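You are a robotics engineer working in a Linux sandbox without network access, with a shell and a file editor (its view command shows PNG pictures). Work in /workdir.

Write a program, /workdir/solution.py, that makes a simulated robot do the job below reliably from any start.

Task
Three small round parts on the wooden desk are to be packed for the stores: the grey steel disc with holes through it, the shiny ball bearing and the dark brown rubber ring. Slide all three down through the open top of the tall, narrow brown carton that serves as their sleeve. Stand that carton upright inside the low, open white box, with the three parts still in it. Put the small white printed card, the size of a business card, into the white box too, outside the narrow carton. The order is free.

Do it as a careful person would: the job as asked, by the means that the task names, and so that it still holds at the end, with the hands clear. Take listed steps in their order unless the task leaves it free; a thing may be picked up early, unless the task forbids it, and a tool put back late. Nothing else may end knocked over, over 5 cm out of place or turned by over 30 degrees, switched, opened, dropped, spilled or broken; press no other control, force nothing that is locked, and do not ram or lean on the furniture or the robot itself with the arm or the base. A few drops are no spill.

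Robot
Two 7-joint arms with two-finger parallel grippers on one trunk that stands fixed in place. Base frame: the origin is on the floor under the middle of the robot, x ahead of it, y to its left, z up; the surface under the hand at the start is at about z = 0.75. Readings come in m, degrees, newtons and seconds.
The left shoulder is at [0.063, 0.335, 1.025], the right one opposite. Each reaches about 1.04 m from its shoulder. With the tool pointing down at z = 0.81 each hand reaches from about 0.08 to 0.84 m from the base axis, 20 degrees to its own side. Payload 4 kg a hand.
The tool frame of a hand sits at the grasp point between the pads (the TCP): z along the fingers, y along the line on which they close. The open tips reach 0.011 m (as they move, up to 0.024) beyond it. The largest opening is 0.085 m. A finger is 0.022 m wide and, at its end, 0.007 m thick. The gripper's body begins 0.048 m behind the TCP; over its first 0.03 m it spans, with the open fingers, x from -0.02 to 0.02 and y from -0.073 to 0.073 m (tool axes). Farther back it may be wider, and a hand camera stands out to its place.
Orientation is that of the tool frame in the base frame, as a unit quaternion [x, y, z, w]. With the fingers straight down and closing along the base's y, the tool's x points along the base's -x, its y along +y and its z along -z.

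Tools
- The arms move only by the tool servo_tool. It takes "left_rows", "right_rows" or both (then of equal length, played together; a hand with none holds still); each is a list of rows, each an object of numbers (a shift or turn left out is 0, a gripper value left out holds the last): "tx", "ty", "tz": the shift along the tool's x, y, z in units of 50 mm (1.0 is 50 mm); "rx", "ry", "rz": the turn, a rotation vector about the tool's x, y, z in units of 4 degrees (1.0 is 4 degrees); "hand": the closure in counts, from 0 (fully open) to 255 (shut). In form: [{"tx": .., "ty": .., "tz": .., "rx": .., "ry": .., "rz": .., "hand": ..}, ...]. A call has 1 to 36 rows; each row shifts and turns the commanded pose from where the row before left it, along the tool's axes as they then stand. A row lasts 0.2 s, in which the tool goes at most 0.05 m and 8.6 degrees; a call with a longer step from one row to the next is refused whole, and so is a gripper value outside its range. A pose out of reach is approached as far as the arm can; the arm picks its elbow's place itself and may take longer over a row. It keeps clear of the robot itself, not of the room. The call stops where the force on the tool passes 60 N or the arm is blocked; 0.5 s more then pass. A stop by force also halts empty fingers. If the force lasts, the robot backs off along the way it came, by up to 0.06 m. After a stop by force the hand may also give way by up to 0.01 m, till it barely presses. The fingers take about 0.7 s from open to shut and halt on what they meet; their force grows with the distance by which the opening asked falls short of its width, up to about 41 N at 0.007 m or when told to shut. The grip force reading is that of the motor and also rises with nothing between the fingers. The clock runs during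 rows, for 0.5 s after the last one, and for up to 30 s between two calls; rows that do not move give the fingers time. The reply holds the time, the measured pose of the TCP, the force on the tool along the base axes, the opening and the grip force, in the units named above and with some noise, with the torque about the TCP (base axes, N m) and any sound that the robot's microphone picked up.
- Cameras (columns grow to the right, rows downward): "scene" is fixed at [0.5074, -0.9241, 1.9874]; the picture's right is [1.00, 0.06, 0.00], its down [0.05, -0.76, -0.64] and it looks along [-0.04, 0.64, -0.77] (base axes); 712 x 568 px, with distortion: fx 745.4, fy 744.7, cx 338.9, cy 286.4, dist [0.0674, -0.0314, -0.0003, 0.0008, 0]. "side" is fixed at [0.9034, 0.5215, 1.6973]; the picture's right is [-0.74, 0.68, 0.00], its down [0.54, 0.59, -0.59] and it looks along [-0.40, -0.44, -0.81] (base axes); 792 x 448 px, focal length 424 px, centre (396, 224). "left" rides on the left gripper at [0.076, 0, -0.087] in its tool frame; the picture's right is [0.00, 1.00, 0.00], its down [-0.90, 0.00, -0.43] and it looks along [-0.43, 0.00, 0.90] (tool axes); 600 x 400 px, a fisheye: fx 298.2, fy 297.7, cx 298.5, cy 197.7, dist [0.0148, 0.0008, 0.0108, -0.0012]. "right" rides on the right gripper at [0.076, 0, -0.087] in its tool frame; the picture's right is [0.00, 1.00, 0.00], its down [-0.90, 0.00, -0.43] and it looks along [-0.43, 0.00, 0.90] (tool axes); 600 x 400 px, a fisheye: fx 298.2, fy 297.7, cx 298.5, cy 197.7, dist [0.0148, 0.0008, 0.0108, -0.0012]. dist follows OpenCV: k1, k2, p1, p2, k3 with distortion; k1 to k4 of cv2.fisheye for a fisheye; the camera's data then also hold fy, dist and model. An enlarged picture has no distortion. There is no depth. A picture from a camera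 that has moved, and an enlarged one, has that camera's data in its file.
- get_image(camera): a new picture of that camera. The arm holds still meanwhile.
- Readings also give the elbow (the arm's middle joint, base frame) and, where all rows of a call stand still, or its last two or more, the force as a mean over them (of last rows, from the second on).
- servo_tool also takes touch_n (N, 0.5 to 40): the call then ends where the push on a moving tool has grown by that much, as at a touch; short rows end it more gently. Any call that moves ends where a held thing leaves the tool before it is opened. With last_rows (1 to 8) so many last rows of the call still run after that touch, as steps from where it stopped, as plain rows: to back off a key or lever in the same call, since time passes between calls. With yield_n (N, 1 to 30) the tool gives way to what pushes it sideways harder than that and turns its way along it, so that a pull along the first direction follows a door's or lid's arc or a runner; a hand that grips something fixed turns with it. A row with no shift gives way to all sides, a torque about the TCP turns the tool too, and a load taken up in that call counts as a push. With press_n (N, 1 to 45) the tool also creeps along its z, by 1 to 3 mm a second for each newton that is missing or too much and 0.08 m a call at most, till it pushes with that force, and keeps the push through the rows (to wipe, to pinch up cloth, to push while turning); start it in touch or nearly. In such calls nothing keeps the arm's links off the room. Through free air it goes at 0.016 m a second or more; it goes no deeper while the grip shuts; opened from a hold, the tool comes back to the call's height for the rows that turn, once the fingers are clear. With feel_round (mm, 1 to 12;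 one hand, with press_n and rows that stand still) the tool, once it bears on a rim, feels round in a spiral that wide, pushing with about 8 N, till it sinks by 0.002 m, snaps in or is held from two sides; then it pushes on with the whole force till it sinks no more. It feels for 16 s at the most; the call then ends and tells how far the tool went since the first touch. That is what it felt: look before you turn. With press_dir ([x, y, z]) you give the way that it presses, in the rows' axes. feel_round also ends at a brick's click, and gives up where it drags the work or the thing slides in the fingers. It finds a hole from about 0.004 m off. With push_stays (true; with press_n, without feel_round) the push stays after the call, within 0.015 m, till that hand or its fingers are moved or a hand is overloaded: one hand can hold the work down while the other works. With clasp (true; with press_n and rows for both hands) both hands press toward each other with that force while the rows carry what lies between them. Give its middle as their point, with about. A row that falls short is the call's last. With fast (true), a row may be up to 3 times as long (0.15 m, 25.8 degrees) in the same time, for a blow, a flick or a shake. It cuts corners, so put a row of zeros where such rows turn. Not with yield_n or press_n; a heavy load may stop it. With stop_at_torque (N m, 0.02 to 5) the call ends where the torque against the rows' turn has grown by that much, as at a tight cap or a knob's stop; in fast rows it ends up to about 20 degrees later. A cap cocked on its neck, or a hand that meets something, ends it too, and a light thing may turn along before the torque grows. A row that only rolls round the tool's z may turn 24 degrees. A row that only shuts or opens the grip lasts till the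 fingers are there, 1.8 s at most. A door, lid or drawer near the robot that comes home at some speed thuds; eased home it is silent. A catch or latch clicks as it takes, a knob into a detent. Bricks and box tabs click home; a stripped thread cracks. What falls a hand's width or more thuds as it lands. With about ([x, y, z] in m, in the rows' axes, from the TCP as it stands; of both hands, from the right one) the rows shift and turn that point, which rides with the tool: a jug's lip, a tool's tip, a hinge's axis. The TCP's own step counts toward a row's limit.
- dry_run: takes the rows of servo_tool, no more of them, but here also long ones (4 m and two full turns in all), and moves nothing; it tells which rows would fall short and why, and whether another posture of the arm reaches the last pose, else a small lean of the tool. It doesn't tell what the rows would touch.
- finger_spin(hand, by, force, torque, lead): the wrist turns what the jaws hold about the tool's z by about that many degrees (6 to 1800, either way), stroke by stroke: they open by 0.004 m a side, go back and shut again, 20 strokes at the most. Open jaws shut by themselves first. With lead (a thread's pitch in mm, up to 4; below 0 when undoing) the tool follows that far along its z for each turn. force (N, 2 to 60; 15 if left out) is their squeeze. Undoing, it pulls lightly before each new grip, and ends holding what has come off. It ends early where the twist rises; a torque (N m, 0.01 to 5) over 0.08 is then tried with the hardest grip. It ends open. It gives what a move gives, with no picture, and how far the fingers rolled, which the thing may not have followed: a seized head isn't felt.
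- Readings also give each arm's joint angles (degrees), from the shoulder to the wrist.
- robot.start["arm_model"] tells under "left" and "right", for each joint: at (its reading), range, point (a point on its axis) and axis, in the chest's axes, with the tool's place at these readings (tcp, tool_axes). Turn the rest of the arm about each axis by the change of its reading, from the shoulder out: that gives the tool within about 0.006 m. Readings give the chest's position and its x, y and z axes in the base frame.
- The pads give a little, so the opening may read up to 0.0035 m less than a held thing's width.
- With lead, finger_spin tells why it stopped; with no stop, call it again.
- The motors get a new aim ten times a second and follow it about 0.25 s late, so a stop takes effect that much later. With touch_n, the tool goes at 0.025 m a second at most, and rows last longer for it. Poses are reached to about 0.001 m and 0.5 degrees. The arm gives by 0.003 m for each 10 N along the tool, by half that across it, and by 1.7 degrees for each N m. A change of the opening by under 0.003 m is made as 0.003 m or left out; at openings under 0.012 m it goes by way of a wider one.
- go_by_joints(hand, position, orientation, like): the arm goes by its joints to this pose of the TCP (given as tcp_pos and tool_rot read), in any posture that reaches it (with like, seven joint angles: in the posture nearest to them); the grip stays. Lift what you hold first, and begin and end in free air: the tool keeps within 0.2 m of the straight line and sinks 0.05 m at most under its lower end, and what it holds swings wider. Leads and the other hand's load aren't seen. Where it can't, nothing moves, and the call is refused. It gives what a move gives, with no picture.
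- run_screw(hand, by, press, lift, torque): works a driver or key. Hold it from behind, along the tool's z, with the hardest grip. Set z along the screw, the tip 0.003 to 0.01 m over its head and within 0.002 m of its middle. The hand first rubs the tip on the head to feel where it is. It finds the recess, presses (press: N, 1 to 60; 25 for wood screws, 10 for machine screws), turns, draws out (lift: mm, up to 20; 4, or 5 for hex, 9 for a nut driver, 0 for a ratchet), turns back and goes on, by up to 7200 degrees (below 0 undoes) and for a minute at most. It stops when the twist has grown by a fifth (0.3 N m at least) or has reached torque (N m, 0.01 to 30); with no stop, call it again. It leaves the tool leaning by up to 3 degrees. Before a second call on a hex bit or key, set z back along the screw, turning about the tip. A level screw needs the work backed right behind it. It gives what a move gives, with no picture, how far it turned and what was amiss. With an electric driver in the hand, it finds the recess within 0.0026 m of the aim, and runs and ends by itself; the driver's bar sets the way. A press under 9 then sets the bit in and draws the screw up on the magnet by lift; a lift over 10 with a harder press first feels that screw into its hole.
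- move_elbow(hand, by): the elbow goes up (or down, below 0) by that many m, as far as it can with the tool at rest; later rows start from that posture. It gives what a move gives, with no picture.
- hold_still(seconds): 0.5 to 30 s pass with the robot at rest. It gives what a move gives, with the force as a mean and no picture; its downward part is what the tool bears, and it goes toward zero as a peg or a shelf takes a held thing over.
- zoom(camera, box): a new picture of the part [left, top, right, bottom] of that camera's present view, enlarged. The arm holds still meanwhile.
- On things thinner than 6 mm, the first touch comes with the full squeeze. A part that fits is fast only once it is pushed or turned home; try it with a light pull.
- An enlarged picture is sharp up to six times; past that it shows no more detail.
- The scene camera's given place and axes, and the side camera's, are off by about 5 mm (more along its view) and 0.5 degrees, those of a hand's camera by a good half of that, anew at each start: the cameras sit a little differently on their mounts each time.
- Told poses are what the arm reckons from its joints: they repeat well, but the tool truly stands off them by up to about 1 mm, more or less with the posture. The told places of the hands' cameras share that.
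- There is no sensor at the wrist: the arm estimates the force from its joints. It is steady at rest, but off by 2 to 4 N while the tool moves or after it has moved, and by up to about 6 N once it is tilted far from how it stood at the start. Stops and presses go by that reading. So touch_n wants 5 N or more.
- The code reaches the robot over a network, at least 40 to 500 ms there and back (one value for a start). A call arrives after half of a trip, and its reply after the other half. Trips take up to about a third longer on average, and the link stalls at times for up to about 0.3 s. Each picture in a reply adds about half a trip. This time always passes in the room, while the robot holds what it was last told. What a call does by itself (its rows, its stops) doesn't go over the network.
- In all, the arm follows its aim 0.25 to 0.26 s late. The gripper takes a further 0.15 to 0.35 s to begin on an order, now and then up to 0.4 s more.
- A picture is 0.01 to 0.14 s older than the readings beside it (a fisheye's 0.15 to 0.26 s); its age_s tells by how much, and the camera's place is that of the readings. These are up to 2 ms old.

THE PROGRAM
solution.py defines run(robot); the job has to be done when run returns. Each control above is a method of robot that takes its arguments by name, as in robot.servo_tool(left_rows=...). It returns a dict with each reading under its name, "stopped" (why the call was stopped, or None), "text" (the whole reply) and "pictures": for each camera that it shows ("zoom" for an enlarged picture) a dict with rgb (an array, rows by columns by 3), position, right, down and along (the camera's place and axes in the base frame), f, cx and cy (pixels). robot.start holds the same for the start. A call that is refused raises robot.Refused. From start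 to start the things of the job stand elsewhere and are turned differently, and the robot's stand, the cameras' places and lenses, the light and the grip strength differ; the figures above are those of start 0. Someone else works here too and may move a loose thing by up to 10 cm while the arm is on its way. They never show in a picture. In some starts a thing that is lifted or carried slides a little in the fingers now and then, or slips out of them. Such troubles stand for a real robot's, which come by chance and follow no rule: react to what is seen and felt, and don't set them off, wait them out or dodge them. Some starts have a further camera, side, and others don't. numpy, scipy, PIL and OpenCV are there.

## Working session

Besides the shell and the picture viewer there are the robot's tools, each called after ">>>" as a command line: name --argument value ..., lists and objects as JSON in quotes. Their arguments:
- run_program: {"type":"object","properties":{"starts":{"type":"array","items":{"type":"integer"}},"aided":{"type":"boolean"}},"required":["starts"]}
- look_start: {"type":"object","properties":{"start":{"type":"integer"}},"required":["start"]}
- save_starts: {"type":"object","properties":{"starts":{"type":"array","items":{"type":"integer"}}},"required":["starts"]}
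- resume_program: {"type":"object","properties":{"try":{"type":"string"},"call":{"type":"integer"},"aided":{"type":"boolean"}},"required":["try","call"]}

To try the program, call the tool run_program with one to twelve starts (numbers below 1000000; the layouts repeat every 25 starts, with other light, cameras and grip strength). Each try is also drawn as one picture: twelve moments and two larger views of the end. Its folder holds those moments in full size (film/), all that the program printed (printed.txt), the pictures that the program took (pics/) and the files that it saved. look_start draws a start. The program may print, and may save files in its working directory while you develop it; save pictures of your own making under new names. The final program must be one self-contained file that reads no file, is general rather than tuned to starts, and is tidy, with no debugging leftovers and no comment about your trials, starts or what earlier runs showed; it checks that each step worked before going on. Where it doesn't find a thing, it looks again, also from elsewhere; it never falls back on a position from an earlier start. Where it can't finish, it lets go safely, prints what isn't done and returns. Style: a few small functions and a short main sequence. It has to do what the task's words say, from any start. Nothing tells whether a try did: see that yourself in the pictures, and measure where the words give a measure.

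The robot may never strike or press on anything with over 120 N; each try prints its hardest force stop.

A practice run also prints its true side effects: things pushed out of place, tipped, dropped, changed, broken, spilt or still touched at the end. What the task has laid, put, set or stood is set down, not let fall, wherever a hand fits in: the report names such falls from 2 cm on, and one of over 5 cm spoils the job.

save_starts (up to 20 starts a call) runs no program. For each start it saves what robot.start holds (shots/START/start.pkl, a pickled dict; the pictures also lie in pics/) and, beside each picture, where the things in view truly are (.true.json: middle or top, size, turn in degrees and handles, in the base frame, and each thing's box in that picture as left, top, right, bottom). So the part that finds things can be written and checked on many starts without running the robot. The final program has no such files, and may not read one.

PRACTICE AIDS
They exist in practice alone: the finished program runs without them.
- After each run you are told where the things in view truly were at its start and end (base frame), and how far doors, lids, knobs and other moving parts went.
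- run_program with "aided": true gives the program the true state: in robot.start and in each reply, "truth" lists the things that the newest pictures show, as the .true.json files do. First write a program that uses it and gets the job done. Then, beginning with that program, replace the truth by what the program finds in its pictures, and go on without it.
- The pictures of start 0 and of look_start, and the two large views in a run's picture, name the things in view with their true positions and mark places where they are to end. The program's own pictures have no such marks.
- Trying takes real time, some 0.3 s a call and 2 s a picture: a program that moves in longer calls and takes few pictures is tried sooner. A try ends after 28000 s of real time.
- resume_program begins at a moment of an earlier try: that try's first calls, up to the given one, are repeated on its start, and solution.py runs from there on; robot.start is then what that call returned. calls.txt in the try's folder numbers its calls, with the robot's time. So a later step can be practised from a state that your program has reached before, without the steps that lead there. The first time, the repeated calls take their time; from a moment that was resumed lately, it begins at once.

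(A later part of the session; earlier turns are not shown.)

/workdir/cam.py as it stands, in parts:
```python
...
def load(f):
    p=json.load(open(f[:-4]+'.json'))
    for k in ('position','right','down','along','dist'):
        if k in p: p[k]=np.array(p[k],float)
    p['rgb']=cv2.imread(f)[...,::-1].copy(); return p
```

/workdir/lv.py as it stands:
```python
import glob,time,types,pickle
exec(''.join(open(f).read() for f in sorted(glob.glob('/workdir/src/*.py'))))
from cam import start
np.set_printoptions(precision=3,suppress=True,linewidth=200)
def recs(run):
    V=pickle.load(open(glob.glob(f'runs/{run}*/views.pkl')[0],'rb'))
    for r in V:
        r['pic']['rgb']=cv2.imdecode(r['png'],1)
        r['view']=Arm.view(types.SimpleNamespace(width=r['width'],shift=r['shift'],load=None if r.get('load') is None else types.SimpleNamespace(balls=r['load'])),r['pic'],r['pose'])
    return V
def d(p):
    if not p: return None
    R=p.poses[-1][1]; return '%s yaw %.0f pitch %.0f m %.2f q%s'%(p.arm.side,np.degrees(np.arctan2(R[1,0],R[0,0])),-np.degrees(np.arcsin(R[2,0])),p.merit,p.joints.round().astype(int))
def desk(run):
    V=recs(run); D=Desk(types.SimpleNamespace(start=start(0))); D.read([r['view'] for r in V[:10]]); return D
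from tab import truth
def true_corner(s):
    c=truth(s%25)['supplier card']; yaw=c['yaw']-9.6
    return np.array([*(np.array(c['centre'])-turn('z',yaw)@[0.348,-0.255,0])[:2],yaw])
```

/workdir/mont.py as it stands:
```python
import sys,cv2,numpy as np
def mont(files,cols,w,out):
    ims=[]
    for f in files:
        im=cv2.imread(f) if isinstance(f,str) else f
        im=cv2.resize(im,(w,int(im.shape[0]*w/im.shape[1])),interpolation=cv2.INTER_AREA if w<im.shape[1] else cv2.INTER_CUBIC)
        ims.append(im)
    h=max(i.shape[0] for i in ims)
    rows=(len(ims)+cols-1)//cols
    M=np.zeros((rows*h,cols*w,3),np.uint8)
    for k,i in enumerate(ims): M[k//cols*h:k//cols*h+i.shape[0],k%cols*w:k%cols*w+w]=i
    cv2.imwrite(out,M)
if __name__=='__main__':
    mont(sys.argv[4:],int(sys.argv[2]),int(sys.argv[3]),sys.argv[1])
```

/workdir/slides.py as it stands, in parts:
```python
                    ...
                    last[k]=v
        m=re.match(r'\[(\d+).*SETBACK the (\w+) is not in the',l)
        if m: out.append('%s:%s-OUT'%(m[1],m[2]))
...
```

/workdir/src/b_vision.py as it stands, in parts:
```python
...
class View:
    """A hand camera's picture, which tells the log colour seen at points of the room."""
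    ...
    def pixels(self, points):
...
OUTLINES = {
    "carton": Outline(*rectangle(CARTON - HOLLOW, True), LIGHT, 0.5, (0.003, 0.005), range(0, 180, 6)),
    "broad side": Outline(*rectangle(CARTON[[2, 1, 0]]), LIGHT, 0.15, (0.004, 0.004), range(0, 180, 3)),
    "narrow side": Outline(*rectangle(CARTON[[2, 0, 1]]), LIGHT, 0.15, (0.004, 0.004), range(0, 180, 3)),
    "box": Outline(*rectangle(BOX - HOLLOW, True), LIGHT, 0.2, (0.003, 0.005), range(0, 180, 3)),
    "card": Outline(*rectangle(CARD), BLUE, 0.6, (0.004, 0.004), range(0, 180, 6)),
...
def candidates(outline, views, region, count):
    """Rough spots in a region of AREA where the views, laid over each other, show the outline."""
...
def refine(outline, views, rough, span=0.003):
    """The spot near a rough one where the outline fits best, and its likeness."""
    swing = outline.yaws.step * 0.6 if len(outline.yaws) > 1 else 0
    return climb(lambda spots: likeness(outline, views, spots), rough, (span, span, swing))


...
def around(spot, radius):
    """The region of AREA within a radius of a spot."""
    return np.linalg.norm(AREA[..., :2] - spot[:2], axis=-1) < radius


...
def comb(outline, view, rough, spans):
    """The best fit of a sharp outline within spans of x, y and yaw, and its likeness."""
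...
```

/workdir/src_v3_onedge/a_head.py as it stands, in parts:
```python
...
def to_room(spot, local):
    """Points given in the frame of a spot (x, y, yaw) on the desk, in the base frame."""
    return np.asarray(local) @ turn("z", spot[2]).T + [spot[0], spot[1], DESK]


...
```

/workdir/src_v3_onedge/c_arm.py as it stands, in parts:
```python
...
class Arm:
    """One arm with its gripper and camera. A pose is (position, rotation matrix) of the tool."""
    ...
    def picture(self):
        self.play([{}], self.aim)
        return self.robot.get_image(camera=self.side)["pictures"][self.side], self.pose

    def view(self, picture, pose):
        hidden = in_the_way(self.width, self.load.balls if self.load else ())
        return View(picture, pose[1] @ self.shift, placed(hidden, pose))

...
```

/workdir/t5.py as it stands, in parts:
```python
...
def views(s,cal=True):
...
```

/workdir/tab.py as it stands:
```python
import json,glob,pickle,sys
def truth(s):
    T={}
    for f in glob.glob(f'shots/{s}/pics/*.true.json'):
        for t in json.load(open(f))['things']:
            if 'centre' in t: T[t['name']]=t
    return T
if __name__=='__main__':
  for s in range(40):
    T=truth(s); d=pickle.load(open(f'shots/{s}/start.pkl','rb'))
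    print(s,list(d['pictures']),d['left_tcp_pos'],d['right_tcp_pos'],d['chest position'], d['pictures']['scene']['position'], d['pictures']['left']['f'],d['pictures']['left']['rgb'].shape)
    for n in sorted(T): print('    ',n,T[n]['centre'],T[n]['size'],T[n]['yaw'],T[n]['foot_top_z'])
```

>>> run_program --starts '[3002,3004,3006,3007,3008,3011,3012,3014,3015,3016,3017,3020]'

```text
start 3002: the program ran to its end; ended at 580 s after 278 calls; force stops 0; side effects: none; picture: runs/036_start3002/film.png
truly, at the start (base frame, m): threading die middle [0.57, 0.042, 0.757], turned 99.0 degrees; narrow carton middle [0.494, 0.173, 0.835], turned 85.0 degrees; ball bearing middle [0.48, 0.091, 0.756], turned -72.0 degrees; oil seal middle [0.637, -0.227, 0.754], turned -62.0 degrees; small white box top [0.494, -0.193, 0.754], turned 32.0 degrees; supplier card middle [0.765, 0.22, 0.75], turned 4.0 degrees; small white box middle [0.494, -0.193, 0.785], turned 32.0 degrees
truly, at the end (base frame, m): threading die middle [0.487, -0.163, 0.776], turned 34.0 degrees; narrow carton middle [0.475, -0.166, 0.839], turned -58.0 degrees; ball bearing middle [0.455, -0.179, 0.777], turned 121.0 degrees; oil seal middle [0.476, -0.173, 0.813], turned 66.0 degrees; small white box top [0.494, -0.193, 0.754], turned 32.0 degrees; supplier card middle [0.504, -0.226, 0.754], turned -59.0 degrees; small white box middle [0.494, -0.193, 0.785], turned 32.0 degrees
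truly, parts that move: far pedestal top drawer slides from 0 (shut) to 400 (open) mm: 20 at the start, 20 to 20 on the way, 20 at the end; desk chair seat turns from -170 (shut) to 170 (open) degrees: -0 at the start, -0 to -0 on the way, -0 at the end
Done.

start 3004: the program ran to its end; ended at 591 s after 280 calls; force stops 0; side effects: none; picture: runs/036_start3004/film.png
truly, at the start (base frame, m): threading die middle [0.644, 0.199, 0.757], turned -35.0 degrees; narrow carton middle [0.662, -0.068, 0.835], turned 176.0 degrees; ball bearing middle [0.432, 0.079, 0.756], turned 1.0 degrees; oil seal middle [0.497, -0.111, 0.754], turned -70.0 degrees; small white box top [0.632, -0.331, 0.754], turned 105.0 degrees; supplier card middle [0.725, 0.288, 0.75], turned 11.0 degrees; small white box middle [0.632, -0.331, 0.785], turned 105.0 degrees
truly, at the end (base frame, m): threading die middle [0.587, -0.356, 0.776], turned -75.0 degrees; narrow carton middle [0.597, -0.34, 0.839], turned -165.0 degrees; ball bearing middle [0.614, -0.347, 0.778], turned -75.0 degrees; oil seal middle [0.601, -0.33, 0.806], turned -108.0 degrees; small white box top [0.632, -0.331, 0.754], turned 105.0 degrees; supplier card middle [0.663, -0.314, 0.754], turned 15.0 degrees; small white box middle [0.632, -0.331, 0.785], turned 105.0 degrees
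truly, parts that move: far pedestal top drawer slides from 0 (shut) to 400 (open) mm: 20 at the start, 20 to 20 on the way, 20 at the end; desk chair seat turns from -170 (shut) to 170 (open) degrees: -0 at the start, -0 to -0 on the way, -0 at the end
Done.

start 3006: the program ran to its end; ended at 554 s after 281 calls; force stops 0; side effects: none; picture: runs/036_start3006/film.png
truly, at the start (base frame, m): threading die middle [0.674, -0.001, 0.757], turned 174.0 degrees; narrow carton middle [0.476, 0.035, 0.835], turned 61.0 degrees; ball bearing middle [0.784, -0.104, 0.756], turned 102.0 degrees; oil seal middle [0.553, -0.046, 0.754], turned 160.0 degrees; small white box top [0.565, -0.233, 0.754], turned 161.0 degrees; supplier card middle [0.78, 0.271, 0.75], turned 10.0 degrees; small white box middle [0.565, -0.233, 0.785], turned 161.0 degrees
truly, at the end (base frame, m): threading die middle [0.545, -0.252, 0.776], turned 139.0 degrees; narrow carton middle [0.553, -0.263, 0.839], turned 71.0 degrees; ball bearing middle [0.561, -0.276, 0.803], turned -148.0 degrees; oil seal middle [0.562, -0.265, 0.81], turned 176.0 degrees; small white box top [0.565, -0.233, 0.754], turned 161.0 degrees; supplier card middle [0.574, -0.195, 0.754], turned 71.0 degrees; small white box middle [0.565, -0.233, 0.785], turned 161.0 degrees
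truly, parts that move: far pedestal top drawer slides from 0 (shut) to 400 (open) mm: 20 at the start, 20 to 20 on the way, 20 at the end; desk chair seat turns from -170 (shut) to 170 (open) degrees: -0 at the start, -0 to -0 on the way, -0 at the end
Done.

start 3007: the program ran to its end; ended at 598 s after 279 calls; force stops 0; side effects: none; picture: runs/036_start3007/film.png
truly, at the start (base frame, m): threading die middle [0.432, -0.003, 0.757], turned 96.0 degrees; narrow carton middle [0.704, -0.058, 0.835], turned -83.0 degrees; ball bearing middle [0.511, 0.133, 0.756], turned -21.0 degrees; oil seal middle [0.673, -0.175, 0.754], turned -21.0 degrees; small white box top [0.493, -0.172, 0.754], turned 176.0 degrees; supplier card middle [0.67, 0.304, 0.75], turned 17.0 degrees; small white box middle [0.493, -0.172, 0.785], turned 176.0 degrees
truly, at the end (base frame, m): threading die middle [0.48, -0.21, 0.776], turned 179.0 degrees; narrow carton middle [0.492, -0.205, 0.839], turned -94.0 degrees; ball bearing middle [0.493, -0.193, 0.777], turned 0.0 degrees; oil seal middle [0.502, -0.202, 0.809], turned -45.0 degrees; small white box top [0.493, -0.172, 0.754], turned 176.0 degrees; supplier card middle [0.491, -0.137, 0.754], turned 86.0 degrees; small white box middle [0.493, -0.172, 0.785], turned 176.0 degrees
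truly, parts that move: far pedestal top drawer slides from 0 (shut) to 400 (open) mm: 20 at the start, 20 to 20 on the way, 20 at the end; desk chair seat turns from -170 (shut) to 170 (open) degrees: -0 at the start, -0 to -0 on the way, -0 at the end
Done.

start 3008: the program ran to its end; ended at 555 s after 278 calls; force stops 0; side effects: none; picture: runs/036_start3008/film.png
truly, at the start (base frame, m): threading die middle [0.611, 0.264, 0.757], turned 140.0 degrees; narrow carton middle [0.395, 0.179, 0.835], turned 72.0 degrees; ball bearing middle [0.401, 0.039, 0.756], turned 135.0 degrees; oil seal middle [0.627, 0.143, 0.754], turned 106.0 degrees; small white box top [0.573, -0.053, 0.754], turned -40.0 degrees; supplier card middle [0.677, 0.344, 0.75], turned 16.0 degrees; small white box middle [0.573, -0.053, 0.785], turned -40.0 degrees
truly, at the end (base frame, m): threading die middle [0.544, -0.067, 0.776], turned 136.0 degrees; narrow carton middle [0.551, -0.078, 0.839], turned 50.0 degrees; ball bearing middle [0.562, -0.081, 0.806], turned -154.0 degrees; oil seal middle [0.551, -0.083, 0.842], turned 149.0 degrees; small white box top [0.573, -0.053, 0.754], turned -40.0 degrees; supplier card middle [0.589, -0.023, 0.754], turned 49.0 degrees; small white box middle [0.573, -0.053, 0.785], turned -40.0 degrees
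truly, parts that move: far pedestal top drawer slides from 0 (shut) to 400 (open) mm: 20 at the start, 20 to 20 on the way, 20 at the end; desk chair seat turns from -170 (shut) to 170 (open) degrees: -0 at the start, -0 to -0 on the way, -0 at the end
Done.

start 3011: the program ran to its end; ended at 820 s after 471 calls; force stops 0; side effects: none; picture: runs/036_start3011/film.png
truly, at the start (base frame, m): threading die middle [0.478, 0.031, 0.757], turned 156.0 degrees; narrow carton middle [0.492, -0.102, 0.835], turned 93.0 degrees; ball bearing middle [0.623, 0.105, 0.756], turned -33.0 degrees; oil seal middle [0.588, 0.015, 0.754], turned -12.0 degrees; small white box top [0.578, -0.253, 0.754], turned 121.0 degrees; supplier card middle [0.794, 0.168, 0.75], turned 3.0 degrees; small white box middle [0.578, -0.253, 0.785], turned 121.0 degrees
truly, at the end (base frame, m): threading die middle [0.478, 0.031, 0.757], turned 156.0 degrees; narrow carton middle [0.547, -0.271, 0.839], turned 31.0 degrees; ball bearing middle [0.55, -0.256, 0.778], turned -53.0 degrees; oil seal middle [0.548, -0.283, 0.809], turned -60.0 degrees; small white box top [0.578, -0.253, 0.754], turned 121.0 degrees; supplier card middle [0.605, -0.231, 0.754], turned 31.0 degrees; small white box middle [0.578, -0.253, 0.785], turned 121.0 degrees
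truly, parts that move: far pedestal top drawer slides from 0 (shut) to 400 (open) mm: 20 at the start, 20 to 20 on the way, 20 at the end; desk chair seat turns from -170 (shut) to 170 (open) degrees: -0 at the start, -0 to -0 on the way, -0 at the end
Looking again: a part is not where it was expected
Looking again: a part is not where it was expected
Not done: not all three parts were put into the carton

start 3012: the program ran to its end; ended at 1089 s after 658 calls; force stops 0; side effects: none; picture: runs/036_start3012/film.png
truly, at the start (base frame, m): threading die middle [0.417, 0.162, 0.757], turned 127.0 degrees; narrow carton middle [0.542, 0.225, 0.835], turned 177.0 degrees; ball bearing middle [0.555, -0.098, 0.756], turned 73.0 degrees; oil seal middle [0.677, -0.04, 0.754], turned -85.0 degrees; small white box top [0.521, -0.26, 0.754], turned -155.0 degrees; supplier card middle [0.707, 0.289, 0.75], turned 8.0 degrees; small white box middle [0.521, -0.26, 0.785], turned -155.0 degrees
truly, at the end (base frame, m): threading die middle [0.548, -0.282, 0.788], turned -60.0 degrees; narrow carton middle [0.534, -0.289, 0.839], turned 115.0 degrees; ball bearing middle [0.544, -0.283, 0.764], turned -113.0 degrees; oil seal middle [0.518, -0.296, 0.789], turned 165.0 degrees; small white box top [0.521, -0.26, 0.754], turned -155.0 degrees; supplier card middle [0.544, -0.323, 0.78], turned 115.0 degrees; small white box middle [0.521, -0.26, 0.785], turned -155.0 degrees
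truly, parts that move: desk chair seat turns from -170 (shut) to 170 (open) degrees: -0 at the start, -0 to -0 on the way, -0 at the end; far pedestal top drawer slides from 0 (shut) to 400 (open) mm: 20 at the start, 20 to 20 on the way, 20 at the end
Looking again: the card is not in the right hand
Looking again: the box is not where it was expected
Not done: the card is not to be seen in the white box

start 3014: the program ran to its end; ended at 588 s after 279 calls; force stops 0; side effects: none; picture: runs/036_start3014/film.png
truly, at the start (base frame, m): threading die middle [0.588, 0.088, 0.757], turned 46.0 degrees; narrow carton middle [0.693, -0.011, 0.835], turned -93.0 degrees; ball bearing middle [0.728, -0.2, 0.756], turned -44.0 degrees; oil seal middle [0.596, -0.128, 0.754], turned 116.0 degrees; small white box top [0.67, -0.398, 0.754], turned -69.0 degrees; supplier card middle [0.794, 0.232, 0.75], turned 11.0 degrees; small white box middle [0.67, -0.398, 0.785], turned -69.0 degrees
truly, at the end (base frame, m): threading die middle [0.65, -0.42, 0.776], turned 112.0 degrees; narrow carton middle [0.639, -0.41, 0.839], turned -158.0 degrees; ball bearing middle [0.627, -0.403, 0.804], turned -56.0 degrees; oil seal middle [0.642, -0.399, 0.81], turned 119.0 degrees; small white box top [0.67, -0.398, 0.754], turned -69.0 degrees; supplier card middle [0.701, -0.378, 0.754], turned 21.0 degrees; small white box middle [0.67, -0.398, 0.785], turned -69.0 degrees
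truly, parts that move: far pedestal top drawer slides from 0 (shut) to 400 (open) mm: 20 at the start, 20 to 20 on the way, 20 at the end; desk chair seat turns from -170 (shut) to 170 (open) degrees: -0 at the start, -0 to -0 on the way, -0 at the end
Done.

start 3015: the program ran to its end; ended at 940 s after 442 calls; force stops 0; side effects: none; picture: runs/036_start3015/film.png
truly, at the start (base frame, m): threading die middle [0.511, 0.153, 0.757], turned 48.0 degrees; narrow carton middle [0.643, 0.068, 0.835], turned -125.0 degrees; ball bearing middle [0.53, 0.017, 0.756], turned 43.0 degrees; oil seal middle [0.674, -0.053, 0.754], turned 43.0 degrees; small white box top [0.535, -0.276, 0.754], turned -2.0 degrees; supplier card middle [0.774, 0.223, 0.75], turned 7.0 degrees; small white box middle [0.535, -0.276, 0.785], turned -2.0 degrees
truly, at the end (base frame, m): threading die middle [0.524, -0.308, 0.776], turned -3.0 degrees; narrow carton middle [0.536, -0.306, 0.839], turned -93.0 degrees; ball bearing middle [0.527, -0.321, 0.777], turned -3.0 degrees; oil seal middle [0.545, -0.302, 0.809], turned -66.0 degrees; small white box top [0.535, -0.276, 0.754], turned -2.0 degrees; supplier card middle [0.532, -0.242, 0.754], turned -93.0 degrees; small white box middle [0.535, -0.276, 0.785], turned -2.0 degrees
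truly, parts that move: far pedestal top drawer slides from 0 (shut) to 400 (open) mm: 20 at the start, 20 to 20 on the way, 20 at the end; desk chair seat turns from -170 (shut) to 170 (open) degrees: -0 at the start, -0 to -0 on the way, -0 at the end
Looking again: the card is not in the right hand
Looking again: the card is not in the right hand
Done.

start 3016: the program ran to its end; ended at 593 s after 268 calls; force stops 0; side effects: none; picture: runs/036_start3016/film.png
truly, at the start (base frame, m): threading die middle [0.471, 0.126, 0.757], turned 40.0 degrees; narrow carton middle [0.633, 0.056, 0.835], turned 76.0 degrees; ball bearing middle [0.56, -0.04, 0.756], turned 164.0 degrees; oil seal middle [0.586, -0.262, 0.754], turned 43.0 degrees; small white box top [0.432, -0.129, 0.754], turned -176.0 degrees; supplier card middle [0.743, 0.236, 0.75], turned 6.0 degrees; small white box middle [0.432, -0.129, 0.785], turned -176.0 degrees
truly, at the end (base frame, m): threading die middle [0.421, -0.159, 0.777], turned 3.0 degrees; narrow carton middle [0.434, -0.161, 0.839], turned 93.0 degrees; ball bearing middle [0.446, -0.172, 0.806], turned 16.0 degrees; oil seal middle [0.425, -0.155, 0.837], turned 19.0 degrees; small white box top [0.432, -0.129, 0.754], turned -176.0 degrees; supplier card middle [0.421, -0.094, 0.754], turned 95.0 degrees; small white box middle [0.432, -0.129, 0.785], turned -176.0 degrees
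truly, parts that move: far pedestal top drawer slides from 0 (shut) to 400 (open) mm: 20 at the start, 20 to 20 on the way, 20 at the end; desk chair seat turns from -170 (shut) to 170 (open) degrees: -0 at the start, -0 to -0 on the way, -0 at the end
Done.

start 3017: the program ran to its end; ended at 517 s after 275 calls; force stops 0; side effects: none; picture: runs/036_start3017/film.png
truly, at the start (base frame, m): threading die middle [0.628, 0.099, 0.757], turned 71.0 degrees; narrow carton middle [0.779, 0.057, 0.835], turned -10.0 degrees; ball bearing middle [0.462, 0.127, 0.756], turned -171.0 degrees; oil seal middle [0.737, 0.14, 0.754], turned 174.0 degrees; small white box top [0.58, -0.133, 0.754], turned -142.0 degrees; supplier card middle [0.75, 0.269, 0.75], turned 15.0 degrees; small white box middle [0.58, -0.133, 0.785], turned -142.0 degrees
truly, at the end (base frame, m): threading die middle [0.543, -0.1, 0.776], turned 38.0 degrees; narrow carton middle [0.558, -0.106, 0.839], turned -53.0 degrees; ball bearing middle [0.566, -0.108, 0.777], turned -150.0 degrees; oil seal middle [0.565, -0.1, 0.803], turned -2.0 degrees; small white box top [0.58, -0.133, 0.754], turned -142.0 degrees; supplier card middle [0.596, -0.167, 0.754], turned -53.0 degrees; small white box middle [0.58, -0.133, 0.785], turned -142.0 degrees
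truly, parts that move: far pedestal top drawer slides from 0 (shut) to 400 (open) mm: 20 at the start, 20 to 20 on the way, 20 at the end; desk chair seat turns from -170 (shut) to 170 (open) degrees: -0 at the start, -0 to -0 on the way, -0 at the end
Done.

start 3020: the program ran to its end; ended at 542 s after 293 calls; force stops 0; side effects: none; picture: runs/036_start3020/film.png
truly, at the start (base frame, m): threading die middle [0.463, 0.003, 0.757], turned 128.0 degrees; narrow carton middle [0.567, -0.072, 0.835], turned -163.0 degrees; ball bearing middle [0.702, -0.174, 0.756], turned 12.0 degrees; oil seal middle [0.58, 0.048, 0.754], turned -158.0 degrees; small white box top [0.573, -0.362, 0.754], turned -44.0 degrees; supplier card middle [0.672, 0.143, 0.75], turned 14.0 degrees; small white box middle [0.573, -0.362, 0.785], turned -44.0 degrees
truly, at the end (base frame, m): threading die middle [0.532, -0.386, 0.776], turned 136.0 degrees; narrow carton middle [0.55, -0.386, 0.839], turned -134.0 degrees; ball bearing middle [0.55, -0.37, 0.778], turned -40.0 degrees; oil seal middle [0.562, -0.397, 0.792], turned 66.0 degrees; small white box top [0.573, -0.362, 0.754], turned -44.0 degrees; supplier card middle [0.592, -0.331, 0.754], turned 46.0 degrees; small white box middle [0.573, -0.362, 0.785], turned -44.0 degrees
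truly, parts that move: far pedestal top drawer slides from 0 (shut) to 400 (open) mm: 20 at the start, 20 to 20 on the way, 20 at the end; desk chair seat turns from -170 (shut) to 170 (open) degrees: -0 at the start, -0 to -0 on the way, -0 at the end
Done.
```

```bash
cd /workdir && cp solution.py final_v3.py; rm -rf src_v3; cp -r src src_v3; cat fin.py; ls runs/036_start3011/pics | grep png | tr '\n' ' '; echo; ls runs/036_start3012/pics | grep png | tr '\n' ' '
```

```text
# rebuild the Desk from the pictures of a clean (final) run
from lv import *
from cam import load
def pose_of(p):
    R=np.array([p['right'],p['down'],p['along']]).T@np.array([[0,1,0],CAMERA_DOWN/np.linalg.norm(CAMERA_DOWN),CAMERA_ALONG/np.linalg.norm(CAMERA_ALONG)])
    yaw,pitch,roll=Rotation.from_matrix(R).as_euler('ZYX',degrees=True)
    if abs(pitch+27)<1.5 and abs(yaw)<1: R=pointing_down(0,-27)
    return p['position']-R@CAMERA,R
def views_of(run,first=0):
    F=[f for f in sorted(glob.glob(f'runs/{run}/pics/*.png')) if '/000_' not in f][first:first+10]; views=[]
    for k in (0,5):
        P=[load(f) for f in F[k:k+5]]; sh=camera_shift(P,*pose_of(P[-1]),.085)
        views+=[Arm.view(types.SimpleNamespace(width=.085,shift=sh,load=None),p,pose_of(p)) for p in P]
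    return views
def fdesk(run,first=0):
    D=Desk(types.SimpleNamespace(start=start(0))); D.read(views_of(run,first)); return D
000_left.png 000_right.png 000_scene.png 000_side.png 008_left.png 012_left.png 016_left.png 019_left.png 023_left.png 029_right.png 033_right.png 036_right.png 040_right.png 043_right.png 051_left.png 062_left.png 074_left.png 082_left.png 089_left.png 093_left.png 096_left.png 099_left.png 103_left.png 109_right.png 112_right.png 115_right.png 119_right.png 122_right.png 129_left.png 136_left.png 140_left.png 143_left.png 146_left.png 149_left.png 155_right.png 158_right.png 161_right.png 165_right.png 168_right.png 174_left.png 177_left.png 180_left.png 183_left.png 187_left.png 192_right.png 195_right.png 199_right.png 202_right.png 205_right.png 211_left.png 214_left.png 217_left.png 220_left.png 223_left.png 229_right.png 232_right.png 236_right.png 239_right.png 242_right.png 249_left.png 258_left.png 269_left.png 275_left.png 283_left.png 292_left.png 300_left.png 310_left.png 318_left.png 327_left.png 335_left.png 344_left.png 371_right.png 384_right.png 390_right.png 400_right.png 407_right.png 413_left.png 416_left.png 419_left.png 422_left.png 425_left.png 431_right.png 434_right.png 437_right.png 440_right.png 443_right.png 448_left.png 451_left.png 454_left.png 457_left.png 461_left.png 466_right.png 469_right.png 472_right.png 475_right.png 478_right.png 483_left.png 487_left.png 490_left.png 493_left.png 496_left.png 501_right.png 504_right.png 507_right.png 510_right.png 513_right.png 519_right.png 
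000_left.png 000_right.png 000_scene.png 000_side.png 008_left.png 012_left.png 015_left.png 019_left.png 022_left.png 028_right.png 032_right.png 035_right.png 039_right.png 042_right.png 048_right.png 060_right.png 072_right.png 080_right.png 091_right.png 103_right.png 110_right.png 121_right.png 132_right.png 139_right.png 149_left.png 159_left.png 168_left.png 178_left.png 187_left.png 197_left.png 205_left.png 215_left.png 247_left.png 250_left.png 253_left.png 256_left.png 259_left.png 265_right.png 268_right.png 271_right.png 274_right.png 277_right.png 283_right.png 289_right.png 295_left.png 299_left.png 302_left.png 305_left.png 308_left.png 313_right.png 316_right.png 320_right.png 323_right.png 326_right.png 331_right.png 338_right.png 344_left.png 347_left.png 350_left.png 353_left.png 356_left.png 362_right.png 365_right.png 368_right.png 371_right.png 374_right.png 380_right.png 386_right.png 392_right.png 403_right.png 415_left.png 418_left.png 421_left.png 424_left.png 427_left.png 432_right.png 435_right.png 439_right.png 442_right.png 445_right.png 450_right.png 456_right.png 462_left.png 466_left.png 469_left.png 472_left.png 475_left.png 480_right.png 483_right.png 486_right.png 489_right.png 492_right.png 498_right.png 504_right.png 510_left.png 513_left.png 516_left.png 519_left.png 522_left.png 528_right.png 531_right.png 534_right.png 537_right.png 540_right.png 545_right.png 551_right.png 557_right.png 571_right.png 577_left.png 581_left.png 584_left.png 587_left.png 590_left.png 595_right.png 598_right.png 601_right.png 604_right.png 607_right.png 612_right.png 619_right.png 625_left.png 628_left.png 631_left.png 634_left.png 637_left.png 642_right.png 645_right.png 648_right.png 651_right.png 655_right.png 660_right.png 666_right.png 672_left.png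 675_left.png 678_left.png 681_left.png 684_left.png 689_right.png 693_right.png 696_right.png 699_right.png 702_right.png 707_right.png 713_right.png 
```

```bash
cd /workdir && cat > t44.py <<'E'
from fin import *
from mont import mont
ims=[]
for n in ('082','129'):
    p=load(f'runs/036_start3011/pics/{n}_left.png'); v=View(p); e=np.array([0.478,0.031,0])
    toward = v.eye - e
    rough = np.array([*e[:2], np.degrees(np.arctan2(toward[1], toward[0]))])
    for name in ("bearing", "ring", "disc"): print(name,comb(OUTLINES[name], v, rough, (0.014, 0.014, 0)))
    im=p['rgb'][...,::-1].copy(); c=v.pixels(np.array([0.478,0.031,0.76])).astype(int)
    ims+=[im,im[c[1]-60:c[1]+60,c[0]-90:c[0]+90]]
mont(ims,2,650,'v/ph.png')
E
python3 t44.py
```

```text
bearing (array([  0.484,   0.023, -45.476]), np.float64(0.21231156958578973))
ring (array([  0.486,   0.021, -45.476]), np.float64(0.20088333065818922))
disc (array([  0.482,   0.017, -45.476]), np.float64(0.2300494717677594))
bearing (array([  0.484,   0.023, -45.16 ]), np.float64(0.2220335777253704))
ring (array([  0.486,   0.023, -45.16 ]), np.float64(0.23631163591963328))
disc (array([  0.481,   0.018, -45.16 ]), np.float64(0.26904296735216493))
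```

View /workdir/v/ph.png

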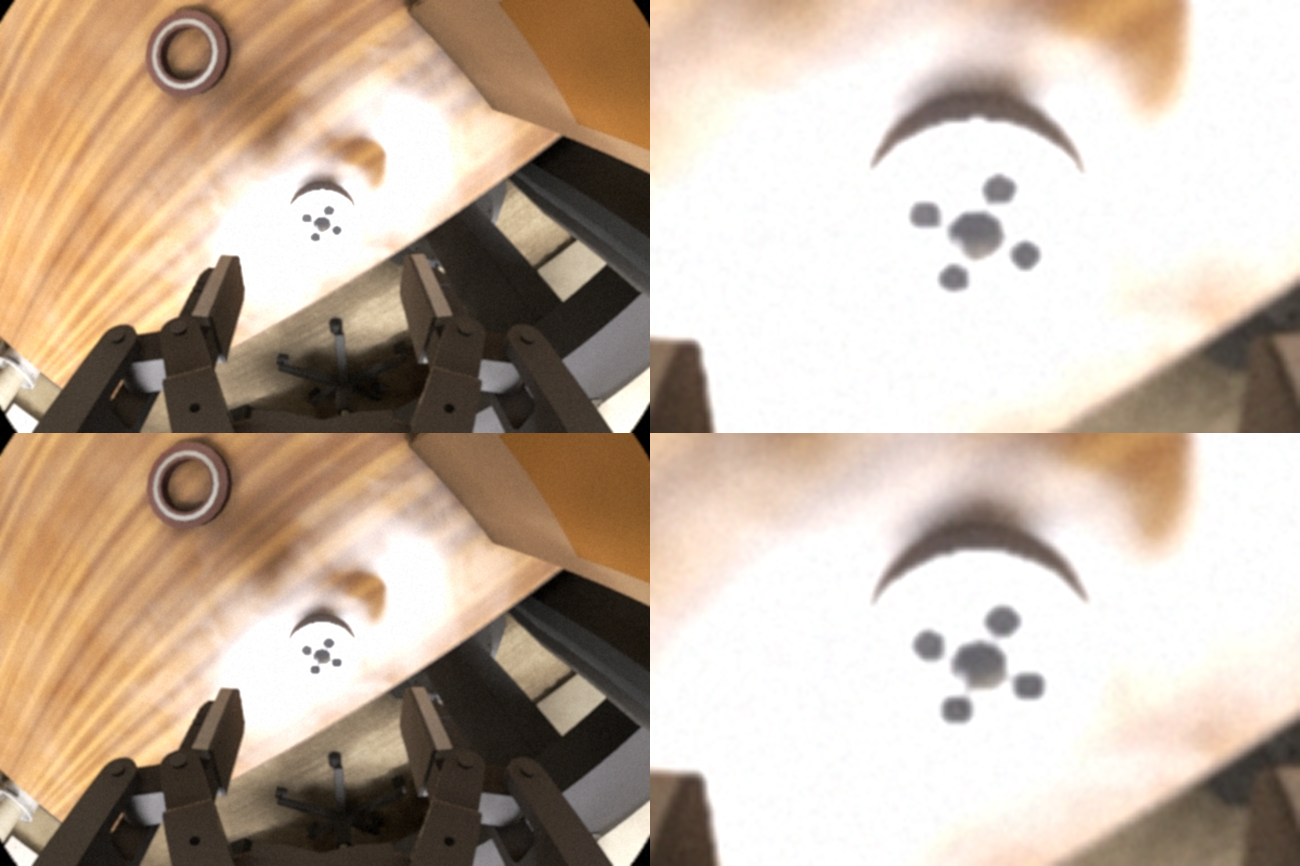

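```bash
cd /workdir && sed -n 205,232p runs/036_start3012/calls.txt | cut -c1-200; P=runs/036_start3012/pics; python3 mont.py v/ph.png 3 520 $P/271_right.png $P/283_right.png $P/289_right.png $P/403_right.png $P/557_right.png $P/713_right.png; ls runs/034_start2019/pics | grep png | tr '\n' ' '
```

```text
205 405.2 s go_by_joints
206 408.3 s go_by_joints
207 409.8 s servo_tool
208 410.6 s servo_tool
209 410.7 s get_image
210 412.8 s servo_tool
211 414.3 s servo_tool
212 414.4 s get_image
213 416.3 s servo_tool
214 417.1 s servo_tool
215 417.1 s get_image
216 419.3 s servo_tool
217 420.8 s servo_tool
218 420.9 s get_image
219 423.1 s servo_tool
220 424.6 s servo_tool
221 424.6 s get_image
222 430.1 s go_by_joints
223 433.2 s go_by_joints
224 435.0 s servo_tool
225 435.8 s servo_tool
226 435.8 s get_image
227 438.0 s servo_tool
228 439.5 s servo_tool
229 439.6 s get_image
230 441.6 s servo_tool
231 442.3 s servo_tool
232 442.4 s get_image
000_left.png 000_right.png 000_scene.png 000_side.png 
```

View /workdir/v/ph.png

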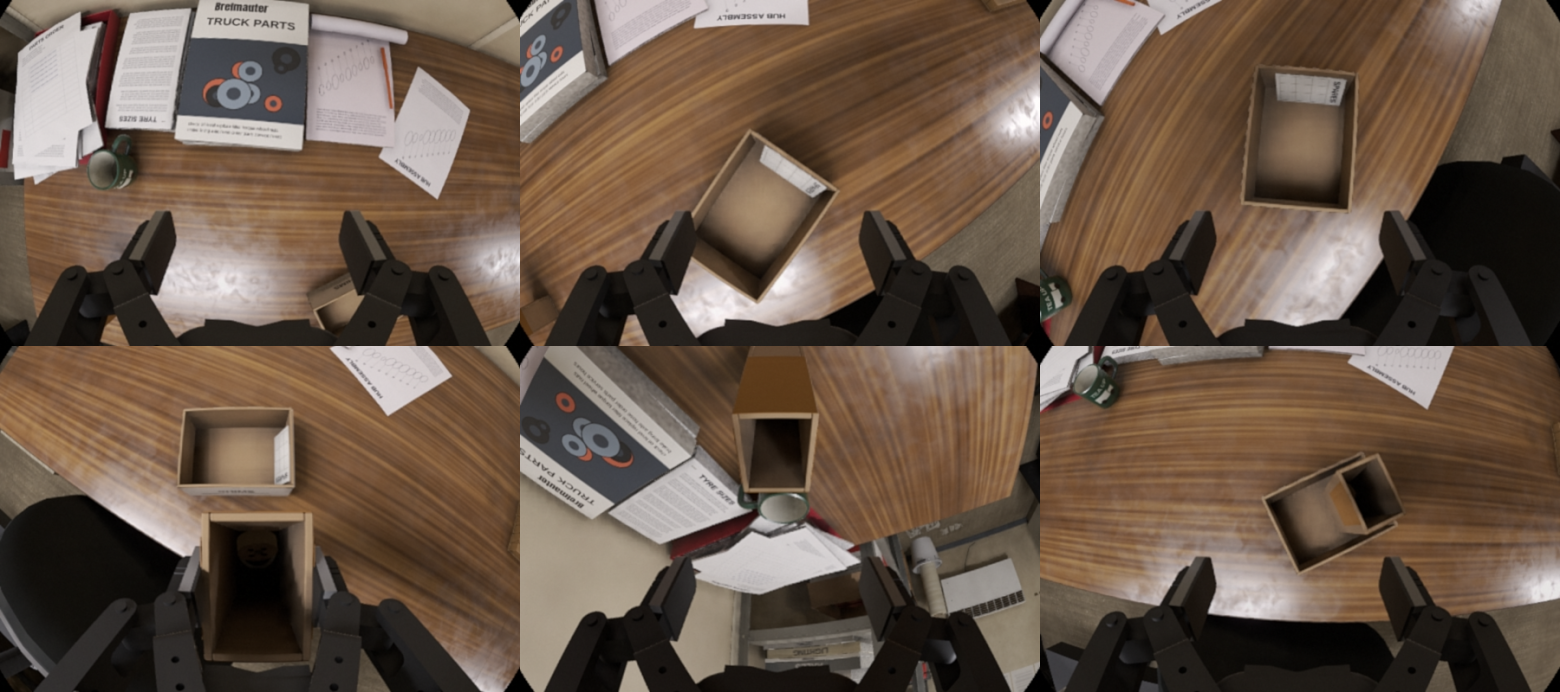

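```bash
cd /workdir && for n in "box 1 " "box 10" "carton 1 " "carton 10" "card 1 " "card 10"; do echo -n "$n: "; grep -h "FIND $n" runs/0[23]*/log.txt | sed 's/|.*//' | grep -o "\] 0\.[0-9]* " | awk '{print $2}' | sort -n | awk '{a[NR]=$1} END{printf "n=%d low:",NR; for(i=1;i<=14;i++) printf " %s",a[i]; print " p10",a[int(NR/10)]," med",a[int(NR/2)]}'; done; grep -h "SETBACK" runs/0[23]*/log.txt | sed 's/.*SETBACK//' | cut -c1-60 | sort | uniq -c | sort -rn
cat > t44.py <<'E'
from fin import *
p=load(f'runs/036_start3012/pics/403_right.png'); v=View(p); e=np.array([0.521,-0.26,-155])
print(refine(OUTLINES['box'],[v],e,0.005))
print([refine(OUTLINES['box'],[v],c) for c in candidates(OUTLINES['box'],[v],around(e,0.016),3)])
E
python3 t44.py; ls runs/*/views.pkl | wc -l; du -sh runs; df -h . | tail -1
```

```text
box 1 : n=154 low: 0.46 0.51 0.51 0.56 0.56 0.57 0.58 0.59 0.60 0.60 0.61 0.61 0.61 0.62 p10 0.62  med 0.81
box 10: n=296 low: 0.51 0.59 0.60 0.60 0.61 0.62 0.63 0.64 0.68 0.68 0.68 0.69 0.69 0.70 p10 0.74  med 0.84
carton 1 : n=753 low: 0.62 0.63 0.64 0.64 0.64 0.64 0.64 0.64 0.65 0.65 0.65 0.65 0.66 0.66 p10 0.73  med 0.83
carton 10: n=253 low: 0.50 0.50 0.52 0.54 0.62 0.64 0.64 0.65 0.66 0.68 0.68 0.69 0.69 0.70 p10 0.72  med 0.84
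card 1 : n=716 low: 0.49 0.50 0.50 0.54 0.55 0.56 0.56 0.58 0.59 0.59 0.59 0.62 0.64 0.64 p10 0.74  med 0.88
card 10: n=217 low: 0.45 0.45 0.46 0.51 0.52 0.53 0.54 0.54 0.55 0.56 0.56 0.57 0.59 0.60 p10 0.67  med 0.80
     79  no safe way was found for the next move
     37  the right hand is not free
     10  INJ part
     10  INJ card
      7  the part is not in the left hand
      7  INJ knocked
      7  INJ carton
      6  the card is not in the right hand
      4  INJ handover
      3  the card is not where it was expected
      3  a part is not where it was expected
      2  the part is not in the right hand
      2  the left hand did not arrive: it fell short
      2  the carton is not where it was expected
      2  the carton is not in the left hand
      2  the card is not in the left hand
      1  the left hand did not arrive: stopped in row 4 (left hand):
      1  the desk's corner is not in sight
      1  the carton came down on something
      1  the box is not where it was expected
(array([   0.516,   -0.26 , -154.775]), np.float64(0.24505513598613787))
[(array([ 0.517, -0.259, 25.013]), np.float64(0.24630297415294167))]
136
7.4G	runs
/dev/vda        252G  9.2G   73G  12% /
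```

```bash
cd /workdir && cat > t45.py <<'E'
from lv import *
B=[];P=[];L=[]
for f in sorted(glob.glob('runs/*/views.pkl')):
    try: V=pickle.load(open(f,'rb'))
    except Exception as e: continue
    for r in V:
        if not r.get('truth') or 'stack' not in r: continue
        s=r['stack']; r['run']=f.split('/')[1]
        if 'peer_into_box' in s: P.append(r)
        elif ('box_carton' in s and 'pick_carton' not in s and 'stand_carton' not in s) or 'lay_card' in s: B.append(r)
        elif 'look_at' in s and 'insert_part' in s and len(L)<120: L.append(r)
print(len(B),len(P),len(L))
pickle.dump(B,open('v/B.pkl','wb')); pickle.dump(P,open('v/P.pkl','wb')); pickle.dump(L,open('v/L.pkl','wb'))
E
python3 t45.py; cat >> lv.py <<'E'
def sets(n):
    V=pickle.load(open(f'v/{n}.pkl','rb'))
    for r in V:
        r['pic']['rgb']=cv2.imdecode(r['png'],1)
        r['view']=Arm.view(types.SimpleNamespace(width=r['width'],shift=r['shift'],load=None if r.get('load') is None else types.SimpleNamespace(balls=r['load'])),r['pic'],r['pose'])
    return V
def tspot(r,n): t=r['truth'][n]; return np.array([*t['centre'][:2],t['yaw']])
E
cat > t46.py <<'E'
from fin import *
from mont import mont
B=sets('B'); S=[]
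for r in B:
    e=tspot(r,'small white box'); s,sc=refine(OUTLINES['box'],[r['view']],e); S.append(sc)
ims=[]
def crop(v,e):
    c=v.pixels(to_room(e,[0,0,.07])).astype(int); im=cv2.copyMakeBorder(v.picture['rgb'][...,::-1],200,200,200,200,0)
    return im[c[1]+100:c[1]+300,c[0]+80:c[0]+320]
ims.append(crop(View(load(f'runs/036_start3012/pics/403_right.png')),np.array([0.521,-0.26,-155])))
for i in np.argsort(S)[:11]:
    print(B[i]['run'],B[i]['call'],round(S[i],2),B[i]['stack'][-4]); ims.append(crop(B[i]['view'],tspot(B[i],'small white box')))
mont(ims,4,400,'v/ph.png')
E
python3 t46.py
```

```text
272 252 120
012_start50 304 0.0 f
012_start50 360 0.0 f
012_start50 248 0.0 f
014_start53 368 0.0 f
012_start50 584 0.0 f
012_start50 528 0.0 f
012_start50 472 0.0 f
012_start50 416 0.0 f
014_start53 462 0.0 f
012_start57 535 0.0 f
012_start57 591 0.0 fTraceback (most recent call last):
  File "/workdir/t46.py", line 13, in <module>
    mont(ims,4,400,'v/ph.png')
    ~~~~^^^^^^^^^^^^^^^^^^^^^^
  File "/workdir/mont.py", line 6, in mont
    im=cv2.resize(im,(w,int(im.shape[0]*w/im.shape[1])),interpolation=cv2.INTER_AREA if w<im.shape[1] else cv2.INTER_CUBIC)
cv2.error: OpenCV(4.12.0) /io/opencv/modules/imgproc/src/resize.cpp:4208: error: (-215:Assertion failed) !ssize.empty() in function 'resize'
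```

View /workdir/v/ph.png

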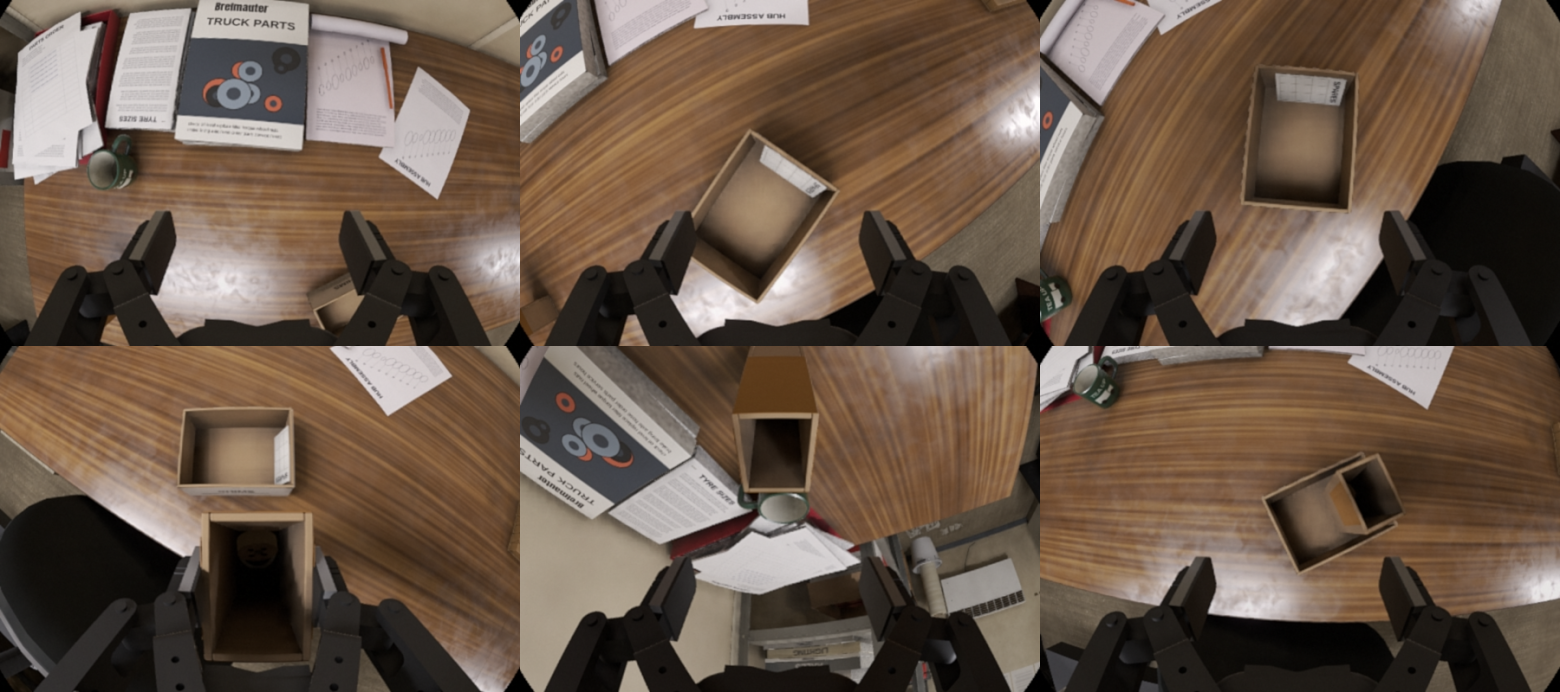

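```bash
cd /workdir && sed -i "s/B=sets('B'); S=\[\]/B=[r for r in sets('B') if r['run']>='020']; S=[]/" t46.py && python3 t46.py
```

```text
024_start103 235 0.46 f
035_start205 204 0.5 f
030_start1003 332 0.51 f
028_start115 234 0.56 f
023_start92 217 0.56 f
033_start155 189 0.57 f
030_start1019 190 0.57 f
028_start119 204 0.58 f
023_start76 232 0.59 f
024_start96 238 0.6 f
030_start1021 238 0.6 f
```

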